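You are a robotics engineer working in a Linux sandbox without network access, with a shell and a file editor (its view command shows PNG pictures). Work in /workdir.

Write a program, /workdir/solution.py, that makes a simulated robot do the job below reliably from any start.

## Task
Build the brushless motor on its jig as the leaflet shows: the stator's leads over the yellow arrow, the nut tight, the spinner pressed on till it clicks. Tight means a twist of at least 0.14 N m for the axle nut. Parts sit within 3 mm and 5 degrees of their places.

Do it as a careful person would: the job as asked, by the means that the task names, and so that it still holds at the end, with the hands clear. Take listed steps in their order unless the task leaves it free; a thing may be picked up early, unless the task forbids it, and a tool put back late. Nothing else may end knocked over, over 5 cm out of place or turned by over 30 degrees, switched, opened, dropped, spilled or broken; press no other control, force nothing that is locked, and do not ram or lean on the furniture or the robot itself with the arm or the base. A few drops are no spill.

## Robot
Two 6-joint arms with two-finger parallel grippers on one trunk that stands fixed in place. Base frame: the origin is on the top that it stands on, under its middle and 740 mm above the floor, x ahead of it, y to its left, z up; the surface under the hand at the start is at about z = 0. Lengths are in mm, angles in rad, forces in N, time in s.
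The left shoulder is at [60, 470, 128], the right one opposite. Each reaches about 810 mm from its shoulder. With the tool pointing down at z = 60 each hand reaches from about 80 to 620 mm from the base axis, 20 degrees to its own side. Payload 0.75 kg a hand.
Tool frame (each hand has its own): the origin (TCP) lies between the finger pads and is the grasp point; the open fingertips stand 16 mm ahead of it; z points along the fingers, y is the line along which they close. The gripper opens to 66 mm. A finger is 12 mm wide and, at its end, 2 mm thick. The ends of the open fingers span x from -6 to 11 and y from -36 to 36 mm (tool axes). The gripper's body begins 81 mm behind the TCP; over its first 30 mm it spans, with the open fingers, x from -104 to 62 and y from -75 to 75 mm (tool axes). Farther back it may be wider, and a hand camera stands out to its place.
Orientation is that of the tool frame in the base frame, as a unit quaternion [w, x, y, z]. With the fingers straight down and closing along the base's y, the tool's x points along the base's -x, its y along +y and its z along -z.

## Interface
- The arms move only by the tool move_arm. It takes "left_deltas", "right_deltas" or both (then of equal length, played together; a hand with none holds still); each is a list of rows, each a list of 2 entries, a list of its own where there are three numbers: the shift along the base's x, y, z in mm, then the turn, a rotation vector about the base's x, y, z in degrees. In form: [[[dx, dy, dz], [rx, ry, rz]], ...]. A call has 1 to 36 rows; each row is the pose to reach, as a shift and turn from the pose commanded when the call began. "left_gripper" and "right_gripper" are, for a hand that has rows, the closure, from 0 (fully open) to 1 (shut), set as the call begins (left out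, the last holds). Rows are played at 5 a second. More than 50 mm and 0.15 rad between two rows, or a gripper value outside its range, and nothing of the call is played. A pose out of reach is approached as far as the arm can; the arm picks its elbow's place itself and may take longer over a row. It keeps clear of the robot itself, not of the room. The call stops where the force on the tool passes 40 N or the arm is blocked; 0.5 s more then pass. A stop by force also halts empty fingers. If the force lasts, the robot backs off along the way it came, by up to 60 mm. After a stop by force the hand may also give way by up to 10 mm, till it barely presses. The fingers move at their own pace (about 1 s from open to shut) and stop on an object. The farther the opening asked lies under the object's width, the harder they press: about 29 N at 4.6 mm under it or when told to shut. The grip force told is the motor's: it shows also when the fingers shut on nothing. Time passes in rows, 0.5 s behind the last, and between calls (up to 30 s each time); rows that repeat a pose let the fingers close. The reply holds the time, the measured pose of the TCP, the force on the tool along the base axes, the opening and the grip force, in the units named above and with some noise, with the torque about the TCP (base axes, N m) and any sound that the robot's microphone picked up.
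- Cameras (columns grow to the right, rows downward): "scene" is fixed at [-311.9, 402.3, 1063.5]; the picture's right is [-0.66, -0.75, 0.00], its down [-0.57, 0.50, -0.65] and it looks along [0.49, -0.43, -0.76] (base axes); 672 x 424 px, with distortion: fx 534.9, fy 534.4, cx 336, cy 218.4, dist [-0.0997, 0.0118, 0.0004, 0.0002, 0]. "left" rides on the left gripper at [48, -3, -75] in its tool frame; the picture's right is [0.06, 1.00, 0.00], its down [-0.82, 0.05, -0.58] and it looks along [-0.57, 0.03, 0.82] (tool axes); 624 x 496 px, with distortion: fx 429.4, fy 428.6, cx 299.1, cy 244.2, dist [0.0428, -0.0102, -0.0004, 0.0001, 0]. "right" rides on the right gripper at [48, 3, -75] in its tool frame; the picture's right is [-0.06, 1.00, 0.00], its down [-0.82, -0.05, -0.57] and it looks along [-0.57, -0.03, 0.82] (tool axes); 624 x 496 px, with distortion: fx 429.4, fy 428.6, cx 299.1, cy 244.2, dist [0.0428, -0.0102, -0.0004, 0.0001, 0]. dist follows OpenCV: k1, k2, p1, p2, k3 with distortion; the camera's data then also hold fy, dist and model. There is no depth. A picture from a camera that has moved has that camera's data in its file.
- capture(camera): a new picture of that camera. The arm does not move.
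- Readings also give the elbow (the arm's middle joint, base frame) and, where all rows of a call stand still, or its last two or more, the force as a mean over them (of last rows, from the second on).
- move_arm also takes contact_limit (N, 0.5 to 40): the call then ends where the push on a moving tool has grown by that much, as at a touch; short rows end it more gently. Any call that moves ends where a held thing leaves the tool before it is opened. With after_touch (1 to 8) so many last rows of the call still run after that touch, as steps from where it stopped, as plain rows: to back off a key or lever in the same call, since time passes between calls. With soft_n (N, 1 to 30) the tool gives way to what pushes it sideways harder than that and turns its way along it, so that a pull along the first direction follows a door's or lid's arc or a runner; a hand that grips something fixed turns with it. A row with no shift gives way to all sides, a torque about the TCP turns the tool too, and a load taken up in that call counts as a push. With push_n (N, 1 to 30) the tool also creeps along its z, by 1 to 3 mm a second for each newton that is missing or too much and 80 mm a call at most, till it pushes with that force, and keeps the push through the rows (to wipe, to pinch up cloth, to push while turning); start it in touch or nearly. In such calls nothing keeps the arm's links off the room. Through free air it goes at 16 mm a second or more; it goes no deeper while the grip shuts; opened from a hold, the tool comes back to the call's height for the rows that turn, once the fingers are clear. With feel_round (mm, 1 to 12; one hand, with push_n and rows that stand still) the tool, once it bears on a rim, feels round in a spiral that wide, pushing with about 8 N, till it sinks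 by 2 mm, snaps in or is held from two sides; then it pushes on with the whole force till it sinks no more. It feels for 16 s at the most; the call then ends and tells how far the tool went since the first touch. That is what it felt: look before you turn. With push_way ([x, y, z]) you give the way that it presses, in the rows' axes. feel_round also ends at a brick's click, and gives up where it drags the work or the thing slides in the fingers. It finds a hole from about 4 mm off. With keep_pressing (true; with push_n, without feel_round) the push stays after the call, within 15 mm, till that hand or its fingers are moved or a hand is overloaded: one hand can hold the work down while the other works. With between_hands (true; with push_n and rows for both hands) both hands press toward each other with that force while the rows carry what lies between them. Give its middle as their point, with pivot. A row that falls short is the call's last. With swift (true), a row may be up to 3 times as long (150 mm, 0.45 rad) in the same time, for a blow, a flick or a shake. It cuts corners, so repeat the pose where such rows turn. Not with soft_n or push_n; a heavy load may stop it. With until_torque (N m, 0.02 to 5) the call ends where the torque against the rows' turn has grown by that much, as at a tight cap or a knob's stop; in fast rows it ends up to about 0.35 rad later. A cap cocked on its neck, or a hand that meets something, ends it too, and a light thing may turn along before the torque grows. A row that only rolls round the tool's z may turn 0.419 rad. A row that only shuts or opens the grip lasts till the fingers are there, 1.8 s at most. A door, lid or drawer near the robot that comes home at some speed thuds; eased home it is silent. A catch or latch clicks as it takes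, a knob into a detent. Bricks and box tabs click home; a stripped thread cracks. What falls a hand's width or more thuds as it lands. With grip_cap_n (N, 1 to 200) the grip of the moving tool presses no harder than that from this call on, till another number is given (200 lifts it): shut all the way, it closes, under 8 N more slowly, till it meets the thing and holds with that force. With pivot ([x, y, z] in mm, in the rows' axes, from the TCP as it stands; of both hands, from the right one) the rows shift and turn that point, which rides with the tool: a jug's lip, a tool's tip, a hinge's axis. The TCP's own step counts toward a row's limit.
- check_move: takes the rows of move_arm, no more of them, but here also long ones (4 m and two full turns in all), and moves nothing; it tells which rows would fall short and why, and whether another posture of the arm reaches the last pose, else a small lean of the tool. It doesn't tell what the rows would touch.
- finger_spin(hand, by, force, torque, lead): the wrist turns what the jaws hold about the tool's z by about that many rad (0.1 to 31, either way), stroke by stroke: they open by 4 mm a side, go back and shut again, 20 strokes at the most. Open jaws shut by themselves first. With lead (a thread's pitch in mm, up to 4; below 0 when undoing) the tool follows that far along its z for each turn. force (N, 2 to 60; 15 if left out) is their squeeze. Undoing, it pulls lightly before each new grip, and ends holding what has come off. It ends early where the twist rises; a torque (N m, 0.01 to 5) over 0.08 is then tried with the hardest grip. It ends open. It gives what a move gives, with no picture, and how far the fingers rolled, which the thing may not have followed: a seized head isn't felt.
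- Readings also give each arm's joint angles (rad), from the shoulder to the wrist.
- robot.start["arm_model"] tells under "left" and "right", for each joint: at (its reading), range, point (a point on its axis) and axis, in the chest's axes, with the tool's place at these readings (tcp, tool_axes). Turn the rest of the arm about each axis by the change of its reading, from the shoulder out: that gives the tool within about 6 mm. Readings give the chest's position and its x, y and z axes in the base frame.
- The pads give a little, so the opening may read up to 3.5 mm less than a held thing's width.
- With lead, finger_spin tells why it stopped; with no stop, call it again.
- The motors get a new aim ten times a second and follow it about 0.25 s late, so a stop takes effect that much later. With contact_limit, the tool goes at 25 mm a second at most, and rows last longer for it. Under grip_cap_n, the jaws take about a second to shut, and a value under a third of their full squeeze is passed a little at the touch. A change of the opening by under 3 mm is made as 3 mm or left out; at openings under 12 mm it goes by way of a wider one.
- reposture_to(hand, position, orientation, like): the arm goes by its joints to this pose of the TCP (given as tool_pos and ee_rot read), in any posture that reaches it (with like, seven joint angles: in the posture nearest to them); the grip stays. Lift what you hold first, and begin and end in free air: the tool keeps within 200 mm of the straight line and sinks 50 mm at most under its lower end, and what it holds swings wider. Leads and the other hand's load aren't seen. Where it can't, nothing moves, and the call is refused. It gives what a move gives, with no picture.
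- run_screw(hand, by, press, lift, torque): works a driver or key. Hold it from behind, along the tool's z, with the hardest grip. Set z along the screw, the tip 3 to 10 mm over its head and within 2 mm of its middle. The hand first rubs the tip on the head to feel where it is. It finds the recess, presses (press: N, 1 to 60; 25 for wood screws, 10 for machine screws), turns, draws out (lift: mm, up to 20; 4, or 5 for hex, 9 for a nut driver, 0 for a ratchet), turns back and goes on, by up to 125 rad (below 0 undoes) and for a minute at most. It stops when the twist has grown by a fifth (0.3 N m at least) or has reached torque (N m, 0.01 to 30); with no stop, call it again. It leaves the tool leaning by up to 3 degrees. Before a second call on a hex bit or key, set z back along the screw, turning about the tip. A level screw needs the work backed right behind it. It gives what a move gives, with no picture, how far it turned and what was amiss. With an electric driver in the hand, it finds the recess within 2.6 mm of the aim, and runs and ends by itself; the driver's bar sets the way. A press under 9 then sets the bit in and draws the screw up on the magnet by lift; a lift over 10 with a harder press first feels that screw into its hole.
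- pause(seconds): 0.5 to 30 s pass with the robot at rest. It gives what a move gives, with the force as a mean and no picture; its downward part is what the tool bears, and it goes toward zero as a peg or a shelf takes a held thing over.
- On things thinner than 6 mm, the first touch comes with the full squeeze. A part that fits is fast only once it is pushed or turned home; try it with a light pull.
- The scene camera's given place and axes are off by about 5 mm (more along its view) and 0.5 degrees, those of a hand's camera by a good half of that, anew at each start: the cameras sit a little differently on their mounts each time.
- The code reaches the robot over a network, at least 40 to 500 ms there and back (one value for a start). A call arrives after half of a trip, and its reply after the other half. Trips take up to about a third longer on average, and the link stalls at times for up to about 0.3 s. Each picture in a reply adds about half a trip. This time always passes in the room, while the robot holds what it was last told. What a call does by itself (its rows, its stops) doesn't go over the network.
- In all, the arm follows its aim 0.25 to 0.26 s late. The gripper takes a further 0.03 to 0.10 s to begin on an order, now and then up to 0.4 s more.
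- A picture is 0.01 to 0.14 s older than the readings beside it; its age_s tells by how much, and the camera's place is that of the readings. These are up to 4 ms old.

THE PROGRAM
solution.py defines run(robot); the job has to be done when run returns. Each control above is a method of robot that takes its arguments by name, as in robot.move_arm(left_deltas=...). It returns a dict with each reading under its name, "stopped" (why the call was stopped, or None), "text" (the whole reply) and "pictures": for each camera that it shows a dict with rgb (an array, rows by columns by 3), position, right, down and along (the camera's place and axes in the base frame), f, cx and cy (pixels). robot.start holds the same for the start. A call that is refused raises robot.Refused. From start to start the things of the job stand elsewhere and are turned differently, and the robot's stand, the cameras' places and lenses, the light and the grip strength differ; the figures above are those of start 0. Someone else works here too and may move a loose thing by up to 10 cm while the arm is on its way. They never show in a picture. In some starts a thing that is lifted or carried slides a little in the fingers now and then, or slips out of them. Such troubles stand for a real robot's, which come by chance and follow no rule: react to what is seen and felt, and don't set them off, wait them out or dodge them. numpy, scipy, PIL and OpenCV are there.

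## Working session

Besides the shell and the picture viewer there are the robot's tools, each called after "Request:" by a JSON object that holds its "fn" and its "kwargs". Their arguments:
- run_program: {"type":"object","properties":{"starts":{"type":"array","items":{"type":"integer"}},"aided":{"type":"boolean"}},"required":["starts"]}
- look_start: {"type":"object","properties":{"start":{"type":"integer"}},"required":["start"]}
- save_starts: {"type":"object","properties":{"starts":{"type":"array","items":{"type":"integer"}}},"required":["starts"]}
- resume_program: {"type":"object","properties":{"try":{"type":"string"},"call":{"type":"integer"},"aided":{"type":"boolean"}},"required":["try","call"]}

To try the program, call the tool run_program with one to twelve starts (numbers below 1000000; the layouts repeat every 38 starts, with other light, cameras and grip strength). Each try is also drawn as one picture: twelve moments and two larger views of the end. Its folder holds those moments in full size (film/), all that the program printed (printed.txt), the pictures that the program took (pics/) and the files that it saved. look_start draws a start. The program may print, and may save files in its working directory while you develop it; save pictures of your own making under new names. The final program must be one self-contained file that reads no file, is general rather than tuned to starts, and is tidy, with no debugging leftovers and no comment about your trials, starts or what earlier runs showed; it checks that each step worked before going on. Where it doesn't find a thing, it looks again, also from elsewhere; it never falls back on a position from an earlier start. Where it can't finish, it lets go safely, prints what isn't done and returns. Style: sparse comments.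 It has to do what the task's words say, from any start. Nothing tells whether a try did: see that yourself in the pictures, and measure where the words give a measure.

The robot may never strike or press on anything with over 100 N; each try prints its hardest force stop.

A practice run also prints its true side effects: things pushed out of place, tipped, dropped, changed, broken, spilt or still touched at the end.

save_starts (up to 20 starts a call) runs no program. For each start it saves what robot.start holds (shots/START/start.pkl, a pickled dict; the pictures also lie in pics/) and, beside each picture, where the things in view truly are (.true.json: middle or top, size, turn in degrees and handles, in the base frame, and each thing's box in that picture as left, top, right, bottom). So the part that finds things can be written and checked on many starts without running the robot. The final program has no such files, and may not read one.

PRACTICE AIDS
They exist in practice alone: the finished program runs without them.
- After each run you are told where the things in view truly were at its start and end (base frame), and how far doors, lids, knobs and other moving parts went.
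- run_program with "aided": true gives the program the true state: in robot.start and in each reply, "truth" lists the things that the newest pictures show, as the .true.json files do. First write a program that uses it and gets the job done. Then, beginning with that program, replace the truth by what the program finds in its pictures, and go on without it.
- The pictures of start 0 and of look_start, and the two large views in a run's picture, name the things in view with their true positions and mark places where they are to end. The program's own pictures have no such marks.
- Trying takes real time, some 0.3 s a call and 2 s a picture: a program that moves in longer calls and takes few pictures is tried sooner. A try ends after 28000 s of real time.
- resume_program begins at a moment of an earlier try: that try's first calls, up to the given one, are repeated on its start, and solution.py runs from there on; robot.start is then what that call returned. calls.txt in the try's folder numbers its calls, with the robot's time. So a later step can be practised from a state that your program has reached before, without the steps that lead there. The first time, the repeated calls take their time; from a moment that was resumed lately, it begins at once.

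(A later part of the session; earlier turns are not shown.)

```bash
cd /workdir && ls && wc -l src/*.py && cat build.sh && cat src/10_geometry.py src/20_picture.py
```

```text
a10.py
a5.py
a6.py
a7.py
a8.py
a9.py
an1.py
an2.py
an3.py
an4.py
an5.py
arm0.py
arm1.py
b1.py
b2.py
base1.py
build.sh
d1.py
d2.py
d3.py
d4.py
d5.py
devlog.py
ds.py
f1.py
f2.py
f3.py
f4.py
fv.py
jig0.py
jig1.py
jig2.py
jigfit.pkl
jigfit2.pkl
jigfit3.pkl
kin.py
mont.py
o1.py
o1a.txt
o1b.txt
p1.py
p2.py
p3.py
pics
probe.pkl
r1.py
runs
shots
solution.py
src
start0
t1.py
t2.py
tab.py
v.py
v1.py
v2.py
v3.py
vis.py
w1.py
   98 src/10_geometry.py
  231 src/20_picture.py
   71 src/30_jig.py
   77 src/40_parts.py
  277 src/50_hand.py
   97 src/60_room.py
  179 src/65_moves.py
  269 src/70_job.py
 1299 total
#!/bin/bash
# build.sh final | build.sh [dev files]; lines ending in "#dev" are dropped from the final build
cd /workdir
if [ "$1" = final ]; then cat src/*.py | grep -v '#dev$' > solution.py; else cat src/*.py "$@" > solution.py; fi
python3 -c "import ast;ast.parse(open('solution.py').read())"
"""Builds the brushless motor on its jig. Lengths are in mm, angles in rad."""
import copy
import functools

import cv2
import numpy as np
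from scipy.ndimage import gaussian_filter1d
from scipy.optimize import least_squares
from scipy.spatial.transform import Rotation

X, Y, Z = np.eye(3)
DOWN = np.diag([-1.0, 1.0, -1.0])


class Trouble(Exception):
    """A step did not work out."""


# ---------------------------------------------------------------- geometry

def rot(vector):
    return cv2.Rodrigues(np.asarray(vector, float))[0]


def rotvec(R):
    return Rotation.from_matrix(R).as_rotvec()


def pose(R=None, t=(0, 0, 0)):
    T = np.eye(4)
    T[:3, 3] = t
    if R is not None:
        T[:3, :3] = R
    return T


def shift(t):
    return pose(None, t)


def inv(T):
    return pose(T[:3, :3].T, -T[:3, :3].T @ T[:3, 3])


def apply(T, points):
    return np.asarray(points, float) @ T[:3, :3].T + T[:3, 3]


def nudged(T, step):
    return T @ pose(rot(step[3:]), step[:3])


def offset(A, B):
    """The step that takes pose A to pose B, in A's axes."""
    D = inv(A) @ B
    return np.r_[D[:3, 3], rotvec(D[:3, :3])]


def norm(v):
    return np.linalg.norm(v, axis=-1)


def unit(v):
    return v / np.maximum(norm(v), 1e-9)[..., None]


def heading(angle):
    angle = np.asarray(angle, float)
    return np.stack([np.cos(angle), np.sin(angle), 0 * angle], -1)


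def azimuth(v):
    return np.arctan2(v[1], v[0])


def wrap(angle):
    return (angle + np.pi) % (2 * np.pi) - np.pi


def swing(a, b):
    """The smallest rotation that takes direction a to direction b."""
    axis = np.cross(a, b)
    return rot(unit(axis) * np.arctan2(norm(axis), np.dot(a, b)))


def tilt(T):
    return np.arccos(np.clip(T[2, 2], -1, 1))


def orthonormal(M):
    u, _, vt = np.linalg.svd(M)
    return u @ vt


def facing(yaw, lean=0.0):
    """Tool axes: the camera looks toward yaw; the fingers lean that way from straight down."""
    return rot(Z * yaw) @ rot(-Y * lean) @ DOWN


# ---------------------------------------------------------------- pictures and edge fitting

BLUE = np.array([-0.5, -0.5, 1.0])
DARK = np.array([-0.4, -0.4, -0.4])
RED = np.array([1.0, -1.5, 0.5])
BRASS = np.array([0.3, 0.5, -1.3])
COPPER = np.array([1.0, -0.6, -0.4])
ANY = np.zeros(3)


class Picture:
    def __init__(self, data):
        self.rgb = np.asarray(data["rgb"], np.float32)
        self.size = np.array(self.rgb.shape[1::-1])
        self.focal = np.array([data["f"], data.get("fy", data["f"])])
        self.centre = np.array([data["cx"], data["cy"]])
        self.dist = np.array(data.get("dist", np.zeros(5)), float)
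        axes = np.column_stack([data["right"], data["down"], data["along"]])
        self.told = pose(orthonormal(axes), data["position"])
        self.pose = self.told
        self.free = np.ones(self.rgb.shape[:2], np.float32)
        self.slope_maps = {}

    @property
    def eye(self):
        return self.pose[:3, 3]

    def lens(self, P):
        depth = np.maximum(P[..., 2], 1e-3)
        x, y = np.clip(P[..., 0] / depth, -1.5, 1.5), np.clip(P[..., 1] / depth, -1.5, 1.5)
        k1, k2, p1, p2, k3 = self.dist
        r = x * x + y * y
        gain = 1 + r * (k1 + r * (k2 + r * k3))
        return self.centre + self.focal * np.stack(
            [x * gain + 2 * p1 * x * y + p2 * (r + 2 * x * x),
             y * gain + p1 * (r + 2 * y * y) + 2 * p2 * x * y], -1)

    def project(self, points, T=np.eye(4)):
        return self.lens(apply(inv(self.pose) @ T, points))

    def at_height(self, pixels, z):
        K = np.array([[self.focal[0], 0, self.centre[0]], [0, self.focal[1], self.centre[1]], [0, 0, 1]])
        flat = cv2.undistortPoints(np.asarray(pixels, float).reshape(-1, 1, 2), K, self.dist)[:, 0]
        rays = np.c_[flat, np.ones(len(flat))] @ self.pose[:3, :3].T
        return self.eye + rays * ((z - self.eye[2]) / np.minimum(rays[:, 2], -1e-3))[:, None]

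    def shows(self, pixels):
        return sample(self.free, pixels) > 0.99

    def hide(self, pixels, margin=3):
        hull = cv2.convexHull(np.round(pixels).astype(np.int32).reshape(-1, 2))
        cv2.fillConvexPoly(self.free, hull, 0)
        cv2.polylines(self.free, [hull], True, 0, 2 * margin)

    def without(self, T, radius, low, high):
        """This picture with a cylinder hidden."""
        view = copy.copy(self)
        view.free = self.free.copy()
        view.hide(self.project(np.concatenate([arc(radius, z, 16, ANY)[:, 0] for z in (low, high)]), T))
        return view

    def slopes(self, colour):
        """The gradient of a colour at each pixel, as a complex number."""
        key = tuple(colour)
        if key not in self.slope_maps:
            if any(key):
                smooth = cv2.GaussianBlur(self.rgb @ np.float32(colour), (0, 0), 1.3)
                down, right = np.gradient(smooth)
                self.slope_maps[key] = np.complex64(right + 1j * down)
            else:
                maps = np.array([self.slopes(c) for c in (DARK, 1.5 * BLUE)])
                self.slope_maps[key] = np.where(abs(maps[0]) > abs(maps[1]), *maps)
        return self.slope_maps[key]


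def sample(image, pixels):
    flat = np.asarray(pixels, np.float32).reshape(-1, 2)
    rows = np.zeros((-(-max(len(flat), 1) // 1024) * 1024, 2), np.float32)
    rows[:len(flat)] = flat
    values = cv2.remap(image, rows.reshape(-1, 1024, 2), None, cv2.INTER_LINEAR)
    return values.reshape(len(rows), -1)[:len(flat)].reshape(np.shape(pixels)[:-1] + image.shape[2:])


# A rim is an array of edge points, each with its place, its tangent, the way out of the
# thing, and the colour weights that are higher inside than outside.

def rim(points, along, out, colour):
    return np.stack(np.broadcast_arrays(points, along, out, colour), 1).astype(float)


def line(a, b, count, out, colour):
    a, b = np.asarray(a, float), np.asarray(b, float)
    return rim(a + (b - a) * (np.arange(count)[:, None] + 0.5) / count, unit(b - a), out, colour)


def arc(radius, z, count, colour, start=0.0, end=2 * np.pi, centre=(0, 0, 0)):
    out = heading(start + (end - start) * (np.arange(count) + 0.5) / count)
    return rim(out * radius + Z * z + centre, np.cross(Z, out), out, colour)


def bore(radius, z, count, colour):
    return arc(radius, z, count, colour) * np.array([1, 1, -1, 1])[:, None]


def turned_away(edges, eye, limit=0.0):
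    return edges[(unit(eye - edges[:, 0]) * edges[:, 2]).sum(1) < limit]


def flanks(radius, low, high, count, colour, eye):
    """The two straight sides of an upright cylinder's outline."""
    if norm(eye[:2]) < radius + 0.25 * abs(eye[2] - high):
        return np.zeros((0, 4, 3))
    outs = heading(azimuth(eye) + np.array([-1, 1]) * np.arccos(radius / norm(eye[:2])))
    return np.concatenate([line(o * radius + Z * low, o * radius + Z * high, count, o, colour) for o in outs])


def outline(profile, colour, eye, spacing=2.0):
    """The outline of a convex turned shape, given as (radius, z) from its foot up."""
    corners = np.array(profile, float)
    faces = unit(np.diff(corners, axis=0))[:, ::-1] * [1, -1]
    faces = np.concatenate([[[0, -1]], faces, [[0, 1]]])
    edges = []
    for (r, z), below, above in zip(corners, faces, faces[1:]):
        ring = arc(r, z, int(2 * np.pi * r / spacing), colour)
        normals = [ring[:, 2] * face[0] + Z * face[1] for face in (below, above)]
        fronts = [((eye - ring[:, 0]) * n).sum(1) > 0 for n in normals]
        ring[:, 2] = unit(sum(normals))
        edges.append(ring[fronts[0] != fronts[1]])
    for a, b, face in zip(corners, corners[1:], faces[1:]):
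        cosine = (face @ a - face[1] * eye[2]) / (face[0] * norm(eye[:2]) + 1e-9)
        length = norm(b - a) * norm(np.cross(unit(eye), Z))
        if abs(cosine) < 0.97 and length > spacing:
            for o in heading(azimuth(eye) + np.array([-1, 1]) * np.arccos(cosine)):
                edges.append(line(o * a[0] + Z * a[1], o * b[0] + Z * b[1], int(length / spacing),
                                  o * face[0] + Z * face[1], colour))
    return np.concatenate(edges)


def behind(points, eye, radius, low, high):
    """Which points an upright cylinder round the origin hides."""
    rays = eye - points
    steps = (np.linspace(low, high, 12)[:, None] - points[:, 2]) / np.maximum(rays[:, 2], 1e-3)
    passed = points[:, :2] + steps[..., None] * rays[:, :2]
    return ((norm(passed) < radius) & (steps > 1e-3)).any(0)


def drawn(picture, T, edges):
    """Edge points in the picture, with their tangents and outward normals."""
    at, ahead, outside = picture.project(edges[:, 0] + 0.1 * np.array([0 * edges[:, 1], edges[:, 1], edges[:, 2]]), T)
    tangent = unit(ahead - at)
    normal = tangent[:, ::-1] * [-1, 1]
    return at, tangent, normal * np.where(((outside - at) * normal).sum(1) < 0, -1, 1)[:, None]


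def agreement(picture, T, edges, shifts):
    """How well edges agree with the picture's, from 0 to 1, when moved by each of some pixel shifts."""
    at, _, normal = drawn(picture, T, edges)
    u, v = (np.clip(at[:, k].round().astype(int) + shifts[:, [k]], 0, picture.size[k] - 1) for k in (0, 1))
    index, total = v * picture.size[0] + u, 0
    for colour in np.unique(edges[:, 3], axis=0):
        same = (edges[:, 3] == colour).all(1)
        slope = picture.slopes(colour).take(index[:, same]) * np.complex64(normal[same] @ [-1, 1j])
        strength = np.maximum((slope.real if colour.any() else abs(slope.real)) - abs(slope.imag), 0)
        total += (picture.free.take(index[:, same]) * strength / (strength + 4)).sum(1)
    return total / max(len(edges), 1) + np.zeros(len(shifts))


def best_shift(picture, shape, T, span):
    """Slides a shape over the picture by up to span mm; gives the best agreement and the pose for it."""
    seen = apply(inv(picture.pose), T[:3, 3])
    scale = picture.focal[0] / max(seen[2], 50)
    step = max(2, int(0.6 * scale))
    steps = np.arange(-int(span * scale / step), int(span * scale / step) + 1) * step
    shifts = np.stack(np.meshgrid(steps, steps), -1).reshape(-1, 2)
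    scores = agreement(picture, T, shape(apply(inv(T), picture.eye)), shifts)
    found = picture.at_height(picture.lens(seen) + shifts[scores.argmax()], T[2, 3])[0]
    return scores.max(), pose(T[:3, :3], found)


def find_edges(picture, T, edges, reach):
    """Looks across each edge point for the picture's edge, up to reach pixels away."""
    colour = edges[:, 3]
    at, tangent, normal = drawn(picture, T, edges)
    steps = np.arange(-reach - 2, reach + 2.1, 0.5)
    across = at[:, None] + normal[:, None] * steps[:, None]
    profile = sum(sample(picture.rgb, across + k * tangent[:, None]) for k in (-1, 0, 1)) / 3
    slope = -2 * gaussian_filter1d(profile, 1.6, axis=1, order=1)
    strength = np.where(colour.any(1)[:, None], (slope * colour[:, None]).sum(2), 0.6 * norm(slope))
    seen = picture.shows(across)
    strength = np.where(seen, strength, 0)
    best = np.argmax((strength * (1 - 0.4 * (steps / (reach + 2)) ** 2))[:, 4:-4], 1) + 4
    before, peak, after = (strength[np.arange(len(at)), best + k] for k in (-1, 0, 1))
    fine = np.clip(0.5 * (before - after) / np.minimum(before - 2 * peak + after, -1e-6), -1, 1)
    found = at + normal * (steps[best] + 0.5 * fine)[:, None]
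    sharp = (peak > 2.5) & (peak > 0.97 * np.maximum(before, after)) & (np.minimum(before, after) > 0)
    visible = seen[:, len(steps) // 2 - 4:len(steps) // 2 + 5].all(1)
    return found, normal, sharp & visible, visible


class Fit:
    """The pose near a guess at which a shape's edges lie on those in the pictures.

    Blur makes things look a little larger or smaller, so the edges may also move outward together.
    """

    def __init__(self, pictures, shape, guess, slack, reaches=(8, 5, 3, 2, 2), start=None):
        prior = np.diag(1 / np.r_[slack, 0.35] ** 2)
        T = guess if start is None else start
        for reach in reaches:
            rows, misses, self.visible = [np.zeros((0, 7))], [np.zeros(0)], 0
            for picture in pictures:
                edges = shape(apply(inv(T), picture.eye))
                found, normal, good, visible = find_edges(picture, T, edges, reach)
                points, normal = edges[good, 0], normal[good]
                at = picture.project(points, T)
                moves = ((picture.project(points + 0.01 * np.eye(3)[:, None], T) - at) * normal).sum(2).T * 100
                rows.append(np.c_[moves, np.cross(points, moves), np.ones(len(at))])
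                misses.append(((at - found[good]) * normal).sum(1))
                self.visible += visible.sum()
            A, miss = np.concatenate(rows), np.concatenate(misses)
            drift, step = np.r_[offset(guess, T), 0], np.zeros(7)
            for scale in np.geomspace(reach, max(0.45, reach / 5), 6):
                weight = 1 / (1 + ((miss + A @ step) / scale) ** 2) / 0.7 ** 2
                info = A.T @ (A * weight[:, None])
                step = -np.linalg.solve(info + prior, A.T @ (weight * miss) + prior @ drift)
            T = nudged(T, step[:6])
        self.pose = T
        self.info = info[:6, :6] - np.outer(info[:6, 6], info[6, :6]) / (info[6, 6] + prior[6, 6])
        self.hits = int((abs(miss + A @ step) < 1.0).sum())
        self.quality = self.hits / max(self.visible, 1)
```

```bash
cd /workdir && cat src/30_jig.py src/40_parts.py src/50_hand.py src/60_room.py
```

```text
# ---------------------------------------------------------------- the jig
# Its frame stands on the table under the axle; the yellow arrow points along -x.

JIG_TOP, MOUNT_TOP, BOSS_TOP, AXLE_TOP = 20.0, 25.4, 43.0, 86.0


def jig_plate():
    edges = []
    for angle in np.arange(4) * np.pi / 2:
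        edges.append(arc(23.9, MOUNT_TOP, 12, BLUE, angle - 0.5, angle + 0.5))
        u, v = heading(angle + np.pi / 4), heading(angle + 3 * np.pi / 4)
        for side in (v, -v):
            edge = side * 5.56 + Z * 24.4
            edges.append(line(u * 27 + edge, u * 39 + edge, 6, side, BLUE))
        edges.append(line(u * 41.86 - 3 * v + Z * 24.4, u * 41.86 + 3 * v + Z * 24.4, 4, u, BLUE))
        edges.append(arc(3.37, 26.0, 10, -BLUE, centre=u * 36.33))
    for s in (-1, 1):
        edges.append(line((50 * s, -54, JIG_TOP), (50 * s, 54, JIG_TOP), 20, X * s, DARK))
        edges.append(line((-44, 60 * s, JIG_TOP), (44, 60 * s, JIG_TOP), 20, Y * s, DARK))
    return np.concatenate(edges)


def jig_arrow():
    edges = [line((-33.7, -1, JIG_TOP), (-33.7, 1, JIG_TOP), 2, X, -BLUE)]
    for s in (-1, 1):
        edges.append(line((-34.7, 1.9 * s, JIG_TOP), (-39, 1.9 * s, JIG_TOP), 3, Y * s, -BLUE))
        edges.append(line((-41.25, 3.42 * s, JIG_TOP), (-44.45, 0.85 * s, JIG_TOP), 3, Y * s - X, -BLUE))
    return np.concatenate(edges)


JIG_PLATE, JIG_ARROW = jig_plate(), jig_arrow()


def jig_shape(stack=()):
    """The jig's edges that show past the cylinders (radius, low, high) stacked on it."""
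    def shape(eye):
        edges = turned_away(JIG_PLATE, eye, 0.15)
        if not stack:
            edges = np.concatenate([edges, JIG_ARROW])
        for radius, low, high in [(9.8, MOUNT_TOP, BOSS_TOP), (5, BOSS_TOP, AXLE_TOP), *stack]:
            edges = edges[~behind(edges[:, 0], eye, radius + 1, low, high)]
        extra = [] if stack else [flanks(9.8, 28, 38, 5, -BLUE, eye)]
        bare = max([50] + [high + 8 for _, _, high in stack])
        if bare < 72:
            extra.append(flanks(4.93, bare, 76, int(76 - bare) // 3, ANY, eye))
        return np.concatenate([edges, *extra])
    return shape


def spot_jig(picture, near, span, yaws):
    """Finds the blue cross round a place; gives the jig's rough pose and how well it matched."""
    blue = picture.rgb @ BLUE / (picture.rgb.mean(2) + 20)
    grid = np.arange(-span - 60, span + 61, 1.5)
    ground = np.stack(np.broadcast_arrays(near[0] + grid[:, None], near[1] + grid, MOUNT_TOP), -1)
    plan = sample((blue > 0.22).astype(np.float32), picture.project(ground))
    a, b = np.meshgrid(*[np.arange(-54, 55, 1.5)] * 2, indexing="ij")
    best = (0.0, np.eye(4))
    for scale in (0.92, 1.0, 1.08):
        for yaw in yaws:
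            c, s = np.cos(yaw + np.pi / 4) / scale, np.sin(yaw + np.pi / 4) / scale
            u, v = abs(a * c + b * s), abs(b * c - a * s)
            r = np.hypot(u, v)
            cross = ((r < 24) | (np.maximum(u, v) < 42) & (np.minimum(u, v) < 5.5)) & (r > 10)
            match = cv2.matchTemplate(plan, cross.astype(np.float32), cv2.TM_CCOEFF_NORMED)
            i, j = np.unravel_index(match.argmax(), match.shape)
            if match[i, j] > best[0]:
                middle = picture.eye + (ground[i + 36, j + 36] - picture.eye) / scale
                best = (match[i, j], pose(rot(Z * yaw), middle - Z * MOUNT_TOP))
    return best[1], best[0]



# ---------------------------------------------------------------- the parts
# A part's frame lies in the middle of its foot, with z along its bore.

def stator_coils():
    ends, sides = [], []
    for angle in (np.arange(12) + 0.5) * np.pi / 6:
        u, v = heading(angle), heading(angle + np.pi / 2)
        ends.append(line(u * 20.9 - 2 * v + Z * 17.7, u * 20.9 + 2 * v + Z * 17.7, 2, u, COPPER))
        ends.append(line(u * 13.75 - 2 * v + Z * 18, u * 13.75 + 2 * v + Z * 18, 2, -u, COPPER))
        for side in (v, -v):
            edge = side * 3.44 + Z * 17.7
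            sides.append(line(u * 16 + edge, u * 19 + edge, 2, side, COPPER))
    return np.concatenate(ends), np.concatenate(sides)


COIL_ENDS, COIL_SIDES = stator_coils()
LEADS = np.concatenate([line((26, 5.77, 2.66), (35, 5.77, 2.66), 8, Y, BLUE),
                        line((26, -5.77, 2.66), (35, -5.77, 2.66), 8, -Y, RED)])


def leads_shape(eye):
    return LEADS[~behind(LEADS[:, 0], eye, 23.5, 0, 18)]


def stator_shape(eye):
    return np.concatenate([COIL_ENDS, turned_away(COIL_SIDES, eye), leads_shape(eye)])


def bearing_shape(eye):
    return np.concatenate([arc(11.23, 8, 36, RED), bore(7.48, 8, 24, RED)])


def spacer_shape(eye):
    return np.concatenate([outline([(7.8, 0), (7.8, 8.4)], BRASS, eye, 1.5),
                           turned_away(bore(5.2, 8.4, 20, BRASS), eye)])


def bell_shape(eye):
    ring = arc(28.24, 19.2, 48, BLUE)
    return np.concatenate([ring[~behind(ring[:, 0], eye, 18, 19.2, 41)], bore(8.31, 41, 24, ANY),
                           turned_away(arc(16.47, 41, 36, ANY), eye, 0.05), flanks(16.47, 27, 38, 4, ANY, eye)])


def collar_shape(eye):
    return np.concatenate([outline([(10.84, 3.3), (10.84, 10)], RED, eye),
                           turned_away(bore(5.31, 10, 20, RED), eye)])


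def nut_shape(eye):
    return outline([(12.29, 0), (12.29, 12.5)], DARK, eye)


def spinner_shape(eye):
    edges = outline([(19.8, 0), (19.5, 18.5), (18.1, 29.5), (13.3, 41.2), (6, 48.7), (0.5, 51.3)], ANY, eye, 2.5)
    return np.concatenate([edges, arc(16.8, 0, 36, DARK)]) if eye[2] < -25 else edges


class Part:
    """waist is the width that the fingers grip, tips how far over its foot they end, seat its foot's height."""

    def __init__(self, name, shape, radius, height, waist, tips, seat):
        self.name, self.shape, self.radius, self.height = name, shape, radius, height
        self.waist, self.tips, self.seat = waist, tips, seat
        self.middle = Z * height / 2


STATOR = Part("stator", stator_shape, 23.5, 18, 46, 6.5, 25.4)
LOWER_BEARING = Part("lower bearing", bearing_shape, 13, 8, 26, 2.5, 43)
SPACER = Part("spacer", spacer_shape, 7.8, 9, 15.6, 2.5, 51)
UPPER_BEARING = Part("upper bearing", bearing_shape, 13, 8, 26, 2.5, 60)
BELL = Part("rotor bell", bell_shape, 28.3, 41, 33, 25, 29.4)
COLLAR = Part("collar", collar_shape, 10.9, 10, 21.6, 4.2, 68.4)
NUT = Part("nut", nut_shape, 12.5, 13, 24.5, 3, 79)
SPINNER = Part("spinner", spinner_shape, 19.8, 51.3, 39, 7, 66)
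PARTS = [STATOR, LOWER_BEARING, SPACER, UPPER_BEARING, BELL, COLLAR, NUT, SPINNER]

# ---------------------------------------------------------------- an arm

JOINTS = [0, 1, 3, 4, 5, 6]
DEAD_BAND = np.array([3.5, 11, 10, 3.5, 4.5, 6]) / 1000
# Joint offsets, sag, the camera's seat (shift, turn) and the shoulder's seat (shift, tilt).
FLAWS = np.array([0.05] * 6 + [0.02] * 6 + [1, 1, 1] + [0.006] * 3 + [15, 15, 3, 0.003, 0.003])


class Chain:
    def __init__(self, start, side):
        model, chest = start["arm_model"][side], np.array(start["chest position"])
        self.rest = np.array(model["at"])[JOINTS]
        self.low, self.high = np.array(model["range"])[JOINTS].T
        self.high[0] = 1.39  # Turned farther inward, the arm would meet the trunk.
        self.points = np.array(model["point"])[JOINTS] + chest
        self.axes = unit(np.array(model["axis"])[JOINTS])
        self.tip = pose(orthonormal(np.array(model["tool_axes"]).T), model["tcp"] + chest)
        self.shoulder = self.points[1]
        straight, J = self.solve(np.r_[self.rest[:3], 0, 0, 0])
        self.signs = np.sign((straight[:3, :3].T @ J[3:])[[2, 1, 2], [3, 4, 5]])

    def solve(self, q):
        """The tool's pose and Jacobian."""
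        R, t, axes, points = np.eye(3), np.zeros(3), [], []
        for axis, point, turn in zip(self.axes, self.points, q - self.rest):
            axes.append(R @ axis)
            points.append(R @ point + t)
            R = R @ rot(axis * turn)
            t = points[-1] - R @ point
        T = pose(R, t) @ self.tip
        return T, np.r_[np.cross(axes, T[:3, 3] - points).T, np.array(axes).T]

    def forward(self, q):
        return self.solve(q)[0]

    def refine(self, T, q):
        for _ in range(8):
            now, J = self.solve(q)
            miss = np.r_[T[:3, 3] - now[:3, 3], rotvec(T[:3, :3] @ now[:3, :3].T)]
            step = np.linalg.lstsq(J, miss, rcond=1e-6)[0]
            q = q + step / max(1, abs(step).max() / 0.3)
            if abs(step).max() < 1e-4:
                break
        return q

    def inverse(self, T):
        """Joints for a pose, with the elbow up and the wrist bent down; None if out of reach."""
        elbow, wrist = self.points[2], self.points[4]
        upper, fore = norm(elbow - self.shoulder), norm(wrist - elbow)
        goal = apply(T @ inv(self.tip), wrist) - self.shoulder
        if not 130 < norm(goal) < upper + fore - 7 or self.off_base(T) < 180:
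            return None

        def angles(v):
            d = norm(v)
            lift = np.arcsin(v[2] / d) + np.arccos((upper ** 2 + d * d - fore ** 2) / (2 * upper * d))
            bend = np.arccos((upper ** 2 + fore ** 2 - d * d) / (2 * upper * fore))
            return np.array([azimuth(v) * self.axes[0, 2], -lift, -bend])

        q = self.rest.copy()
        q[:3] += angles(goal) - angles(wrist - self.shoulder)
        q[0] = wrap(q[0])
        q[3:] = 0
        R = self.forward(q)[:3, :3].T @ T[:3, :3]
        q[3:] = np.arctan2(R[1, 2], R[0, 2]), np.arccos(np.clip(R[2, 2], -1, 1)), np.arctan2(R[2, 1], -R[2, 0])
        q[3:] *= self.signs
        if (q < self.low + 0.05).any() or (q > self.high - 0.05).any():
            return None
        return q

    def off_base(self, T):
        return norm(apply(T, -Z * 90) - self.shoulder + Z * 78)

    def at_ease(self, q):
        """Whether there is room left for small corrections round these joint angles."""
        return (q[4] > 0.3 and q[2] > 0.65 and (q > self.low + 0.13).all() and (q < self.high - 0.09).all()
                and self.off_base(self.forward(q)) > 190)


def finger_shape(width):
    edges = []
    for s in (-1, 1):
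        y = s * (width / 2 + 0.1)
        edges += [line((7.2, y, 16), (0.1, y, 16), 6, -s * Y, DARK),
                  line((-1.73, y, 14), (-9.75, y, -34), 14, -s * Y - X, DARK),
                  line((9.03, y + 2.05 * s, 14.5), (11.78, y + 6.67 * s, 2), 10, X + Z, DARK)]
    return lambda eye: np.concatenate(edges)


class Hand:
    """One arm. Its poses are true ones: the readings corrected by what its camera saw of the jig."""

    def __init__(self, robot, side):
        self.robot, self.side = robot, side
        self.chain = Chain(robot.start, side)
        self.bias, self.first, self.pairs = np.zeros(3), np.eye(3), []
        self.note(robot.start)
        self.first = self.read[:3, :3]
        self.aim = self.q.copy()
        self.lag = np.array([-DEAD_BAND, DEAD_BAND])
        self.mount = inv(self.read) @ Picture(robot.start["pictures"][side]).told
        self.seat = self.mount
        self.flaws = np.zeros(len(FLAWS))
        self.sights = []
        self.part = self.held = None

    def note(self, reply):
        self.reply = reply
        w, *xyz = reply[self.side + "_ee_rot"]
        self.read = pose(Rotation.from_quat([*xyz, w]).as_matrix(), reply[self.side + "_tool_pos"])
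        unbiased = shift(self.bias - self.read[:3, :3] @ self.first.T @ self.bias) @ self.read
        self.q = self.chain.refine(unbiased, np.array(reply[self.side + "_joint angles"])[JOINTS])
        self.width = reply[self.side + "_width"]
        self.force = np.array(reply[self.side + "_wrist_force"])

    def camera(self, q, flaws=None):
        f = self.flaws if flaws is None else flaws
        load = -self.chain.solve(q)[1][2] / 400
        base = pose(rot([f[21], f[22], 0]), f[18:21])
        return base @ self.chain.forward(q + f[:6] + f[6:12] * load) @ nudged(self.seat, f[12:18])

    def tool(self, q=None):
        return self.camera(self.q if q is None else q) @ inv(self.seat)

    def joints(self, T):
        read = T
        for _ in range(3):
            q = self.chain.inverse(read)
            if q is None:
                return None
            read = T @ inv(self.tool(q)) @ self.chain.forward(q)
        return self.chain.inverse(read)

    def look(self):
        picture = Picture(self.robot.capture(camera=self.side)["pictures"][self.side])
        tool = picture.told @ inv(self.mount)
        # The camera's and the tool's readings differ by a constant shift.
        self.pairs.append(np.c_[np.eye(3) - self.read[:3, :3] @ self.first.T, tool[:3, 3] - self.read[:3, 3]])
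        rows = np.concatenate(self.pairs + [0.3 * np.eye(3, 4)])
        self.bias = np.linalg.lstsq(rows[:, :3], rows[:, 3], rcond=None)[0]
        self.q = picture.q = self.chain.refine(tool, self.q)
        picture.pose = self.camera(picture.q)
        corners = np.array([[8.7, 0, 16], [-1.4, 0, 16], [8.7, 1.5, 16], [-12.5, 0, -50], [20, 20, -35],
                            [20, 70, -35], [-12.5, 70, -50]]) + Y * self.width / 2
        for s in (-1, 1):
            picture.hide(picture.lens(apply(inv(self.seat), corners * [1, s, 1])))
        return picture

    def find_fingers(self, pictures):
        """Learns where the camera really sits from where it sees the open fingers."""
        views = [copy.copy(picture) for picture in pictures]
        for view in views:
            view.pose, view.free = np.eye(4), np.ones_like(view.free)
        fits = [Fit(views, finger_shape(66), inv(self.mount), [3, 3, 4, 0.007, 0.007, 0.007], (14, 8, 4, 2, 2),
                    inv(self.mount) @ shift([x, y, 0])) for x in (-3, 3) for y in (-4, 0, 4)]
        best = max(fits, key=lambda fit: fit.hits)
        if best.quality > 0.6:
            self.seat = inv(best.pose)
        return best.quality > 0.6

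    def learn(self, picture=None, jig=None, fit=None):
        """Works out the arm's flaws, with a new sight of the jig if there is one."""
        if picture:
            play = np.diag([0.25] * 3 + [0.0012] * 3) ** 2
            spread = 4 * np.linalg.inv(fit.info + 1e-6 * np.eye(6)) + play
            weight = np.linalg.inv(np.linalg.cholesky(spread))
            self.sights.append((picture.q, inv(picture.pose) @ fit.pose, jig, weight))

        def misses(z):
            seen = [weight @ offset(T, inv(self.camera(q, z * FLAWS)) @ jig) for q, T, jig, weight in self.sights]
            return np.concatenate([z, *seen])

        self.flaws = FLAWS * least_squares(misses, self.flaws / FLAWS, method="lm", ftol=1e-4, xtol=1e-4).x

    def rows(self, aims):
        start = self.chain.forward(self.aim)
        return [[(T[:3, 3] - start[:3, 3]).round(3).tolist(),
                 np.degrees(rotvec(T[:3, :3] @ start[:3, :3].T)).round(4).tolist()]
                for T in map(self.chain.forward, aims)]

    def allowed(self, path):
        """Whether the robot can follow a path of joint poses without meeting itself."""
        picks = np.unique(np.linspace(0, len(path) - 1, 30).round().astype(int))
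        try:
            reply = self.robot.check_move(**{self.side + "_deltas": self.rows(np.array(path)[picks])})
        except self.robot.Refused:
            return False
        return not any("fall short" in key for key in reply)

    def play(self, aims, **options):
        """Sends joint aims as rows; tells whether they were all played."""
        self.note(self.robot.move_arm(**{self.side + "_deltas": self.rows(aims)}, **options))
        done = not self.reply["stopped"] and not any("out of reach" in key for key in self.reply)
        self.aim = np.array(aims[-1]) if done else self.q + self.lag.mean(0)
        return done

    def grip(self, width, **options):
        self.play([self.aim] * 2, **{self.side + "_gripper": float(np.clip(1 - width / 66, 0, 1))}, **options)

    def between(self, a, b, step=28):
        """Joint poses that lead from one to another in rows of allowed length."""
        poses = [self.chain.forward(a + (b - a) * k / 4) for k in range(5)]
        moves = np.array([offset(A, B) for A, B in zip(poses, poses[1:])])
        count = int(4 * max(norm(moves[:, :3]).max() / step, norm(moves[:, 3:]).max() / 0.1)) + 1
        return [a + (b - a) * k / count for k in range(1, count + 1)]

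    def straight(self, A, B, step=6):
        """Joint poses along a straight line; None if part of it is out of reach."""
        move = offset(A, B)
        count = int(max(norm(move[:3]) / step, norm(move[3:]) / 0.05)) + 1
        path = [self.joints(nudged(A, move * k / count)) for k in range(1, count + 1)]
        if any(q is None for q in path) or abs(np.diff([path[0], *path], axis=0)).max() > 0.3:
            return None
        return path

    def slide(self, T, step=6, **options):
        path = self.straight(self.tool(), T, step)
        if path is None or abs(path[0] - self.q).max() > 0.3:
            return False
        return self.follow(path, **options)

    def follow(self, path, **options):
        """Goes through joint poses, leading each joint by the lag that its friction causes."""
        path = np.array([self.q, *path])
        ways = np.clip(np.diff(path, axis=0) / 0.001, -1, 1)
        aims = path[1:] + self.lag.mean(0) + ways * (self.lag[1] - self.lag[0]) / 2
        for first in range(0, len(aims), 30):
            if not self.play(aims[first:first + 30], **options):
                return False
        for j in np.flatnonzero((abs(ways[-1]) == 1) & (abs(path[-1] - path[-5:][0]) > 0.006)):
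            self.lag[:, j] += 0.6 * (self.aim[j] - self.q[j] - self.lag[int(ways[-1, j] > 0), j])
        return True

    def settle(self, T, sideways=0.5, upright=1.0, angle=0.015, point=(0, 0, 0), tries=14):
        """Nudges the sticking joints till the tool, or a point on it, is where T puts it."""
        scale = np.array([sideways, sideways, upright, angle, angle, 1.5 * angle])
        for _ in range(tries):
            now = self.tool()
            miss = np.r_[apply(T, point) - apply(now, point), rotvec(T[:3, :3] @ now[:3, :3].T)] / scale
            if max(norm(miss[:2]), abs(miss[2]), norm(miss[3:5]), abs(miss[5])) < 1:
                return True
            J = self.chain.solve(self.q)[1]
            J[:3] += np.cross(J[3:].T, now[:3, :3] @ point).T
            step = cheapest_step(J / scale[:, None], miss)
            step /= max(1, abs(step).max() / 0.03)
            way, before = (step > 0).astype(int), self.q
            lead = np.where(step == 0, np.clip(self.aim - before, *(self.lag + [[1], [-1]] * DEAD_BAND * 0.6)),
                            self.lag[way, range(6)])
            if not self.play([before + step + lead]) or norm(self.force) > 17:
                return False
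            for j in np.flatnonzero(step):
                change = self.aim[j] - self.q[j] - self.lag[way[j], j]
                if abs(self.q[j] - before[j]) < 0.001:
                    change = np.sign(step[j]) * max(0.001, 0.2 * DEAD_BAND[j], 0.6 * abs(step[j]))
                else:
                    change *= 0.6
                self.lag[way[j], j] += change
                self.lag[1 - way[j], j] += 0.4 * change
            half = np.clip((self.lag[1] - self.lag[0]) / 2, 0.6 * DEAD_BAND, 1.6 * DEAD_BAND)
            self.lag = self.lag.mean(0) + [-half, half]
        return False


def cheapest_step(J, miss):
    """The joint step that best removes a miss, moving few joints, as each lands with some scatter."""
    best = (np.inf, None)
    for choice in range(1, 64):
        used = (choice >> np.arange(6)) % 2 == 1
        step = np.zeros(6)
        step[used] = np.linalg.lstsq(J[:, used], miss, rcond=None)[0]
        scatter = np.where(abs(step) > 0.003, 0.0015, 0.0025) * used
        cost = ((miss - J @ step) ** 2).sum() + ((J * scatter) ** 2).sum()
        if cost < best[0]:
            best = (cost, step)
    return best[1]



# ---------------------------------------------------------------- keeping clear

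RIGHT_SHOULDER = np.array([60, -470])
BOARD_TOP, BOARD_HALF = 12.0, np.array([90, 95])


class Solid:
    """A box, or a cylinder along z, between two corners in some frame."""

    def __init__(self, T, low, high, turned=False):
        low, high = np.array(low, float), np.array(high, float)
        self.into, self.half, self.turned = inv(T @ shift((low + high) / 2)), (high - low) / 2, turned

    def distance(self, points):
        local = abs(apply(self.into, points))
        gaps = local - self.half
        if self.turned:
            gaps = np.stack([norm(local[..., :2]) - self.half[0], gaps[..., 2]], -1)
        return norm(np.maximum(gaps, 0)) + np.minimum(gaps.max(-1), 0)


def cylinder(T, radius, low, high):
    return Solid(T, (-radius, -radius, low), (radius, radius, high), True)


def part_solids(part, T):
    if part is BELL:
        return [cylinder(T, 28.3, 0, 20), cylinder(T, 16.5, 20, 41)]
    leads = [Solid(T, (20, -6, 0), (44, 6, 5))] if part is STATOR else []
    return [cylinder(T, part.radius, 0, part.height)] + leads


def lattice(low, high, step):
    axes = [np.linspace(a, b, int(np.ceil((b - a) / step)) + 1) for a, b in zip(low, high)]
    return np.stack(np.meshgrid(*axes), -1).reshape(-1, 3)


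@functools.lru_cache
def gripper_balls(width):
    """Balls (x, y, z, radius) that cover the gripper, in the tool's frame."""
    balls = []
    for depth in (0, 3, 7, 12, 18, 25, 33, 42, 52, 63, 74):
        front, thick = 8.7 + 0.22 * depth + max(0, depth - 40) * 0.7, 1.8 + 0.37 * min(depth, 55)
        points = lattice((-1.4 - 0.167 * depth, 0, 0), (front, thick, 0), 5 + depth / 5)
        for s in (-1, 1):
            balls.append(np.c_[(points + [0, width / 2, 16 - depth]) * [1, s, 1], np.full(len(points), depth / 25)])
    for low, high, step in [((-22, -72, -108), (29, 72, -84), 19), ((32, -12, -93), (60, 12, -70), 14),
                            ((-103, -24, -152), (-20, 24, -103), 25)]:
        points = lattice(low, high, step)
        balls.append(np.c_[points, np.full(len(points), 8)])
    balls.append([[0, 0, z, 48] for z in (-150, -180, -210)])
    return np.concatenate(balls)


def load_balls(part, held):
    rings = [arc(r, z, 12, ANY)[:, 0] for r in (part.radius, part.radius / 2) for z in (0, part.height / 2)]
    points = np.concatenate(rings + [[Z * part.height]] + ([[X * 33, X * 44]] if part is STATOR else []))
    return np.c_[apply(held, points), np.zeros(len(points))]


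class Room:
    """What stands about, as lists of solids under names."""

    def __init__(self):
        base = np.eye(4)
        self.boards = []
        self.solids = {
            "table": [Solid(base, (-2000, -2000, -100), (2000, 2000, 0))],
            "robot": [cylinder(base, 60, 0, 600)]
            + [cylinder(shift([60, y, 0]), r, 0, z) for y in (-470, 470) for r, z in ((105, 22), (65, 150))]}

    def add_board(self, T):
        self.boards.append(T)
        self.solids.setdefault("boards", []).append(Solid(T, (*-BOARD_HALF, 0), (*BOARD_HALF, BOARD_TOP)))
        self.solids.setdefault("rails", []).append(Solid(T, (-90, 87, 0), (90, 95, 34)))

    def ground(self, points, margin=0):
        """The height of what lies under points; NaN within a margin of a board's edge."""
        heights = np.zeros(np.shape(points)[:-1])
        for T in self.boards:
            outside = (abs(apply(inv(T), points)[..., :2]) - BOARD_HALF).max(-1)
            heights += np.where(abs(outside) < margin, np.nan, BOARD_TOP * (outside < 0))
        return heights

    def gaps(self, poses, balls, skip=()):
        """The gap to each solid at each pose."""
        poses = np.reshape(poses, (-1, 4, 4))
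        points = balls[:, :3] @ poses[:, :3, :3].transpose(0, 2, 1) + poses[:, None, :3, 3]
        solids = [solid for name, group in self.solids.items() if name not in skip for solid in group]
        return np.array([(solid.distance(points) - balls[:, 3]).min(1) for solid in solids]).T

    def crowding(self, poses, balls, skip=(), room=8):
        """A cost for each pose that grows as things come near, and is infinite where they touch."""
        gaps = self.gaps(poses, balls, skip)
        return np.where(gaps.min(1) < 0.3, np.inf, (np.maximum(1 - gaps / room, 0) ** 2).sum(1))
```

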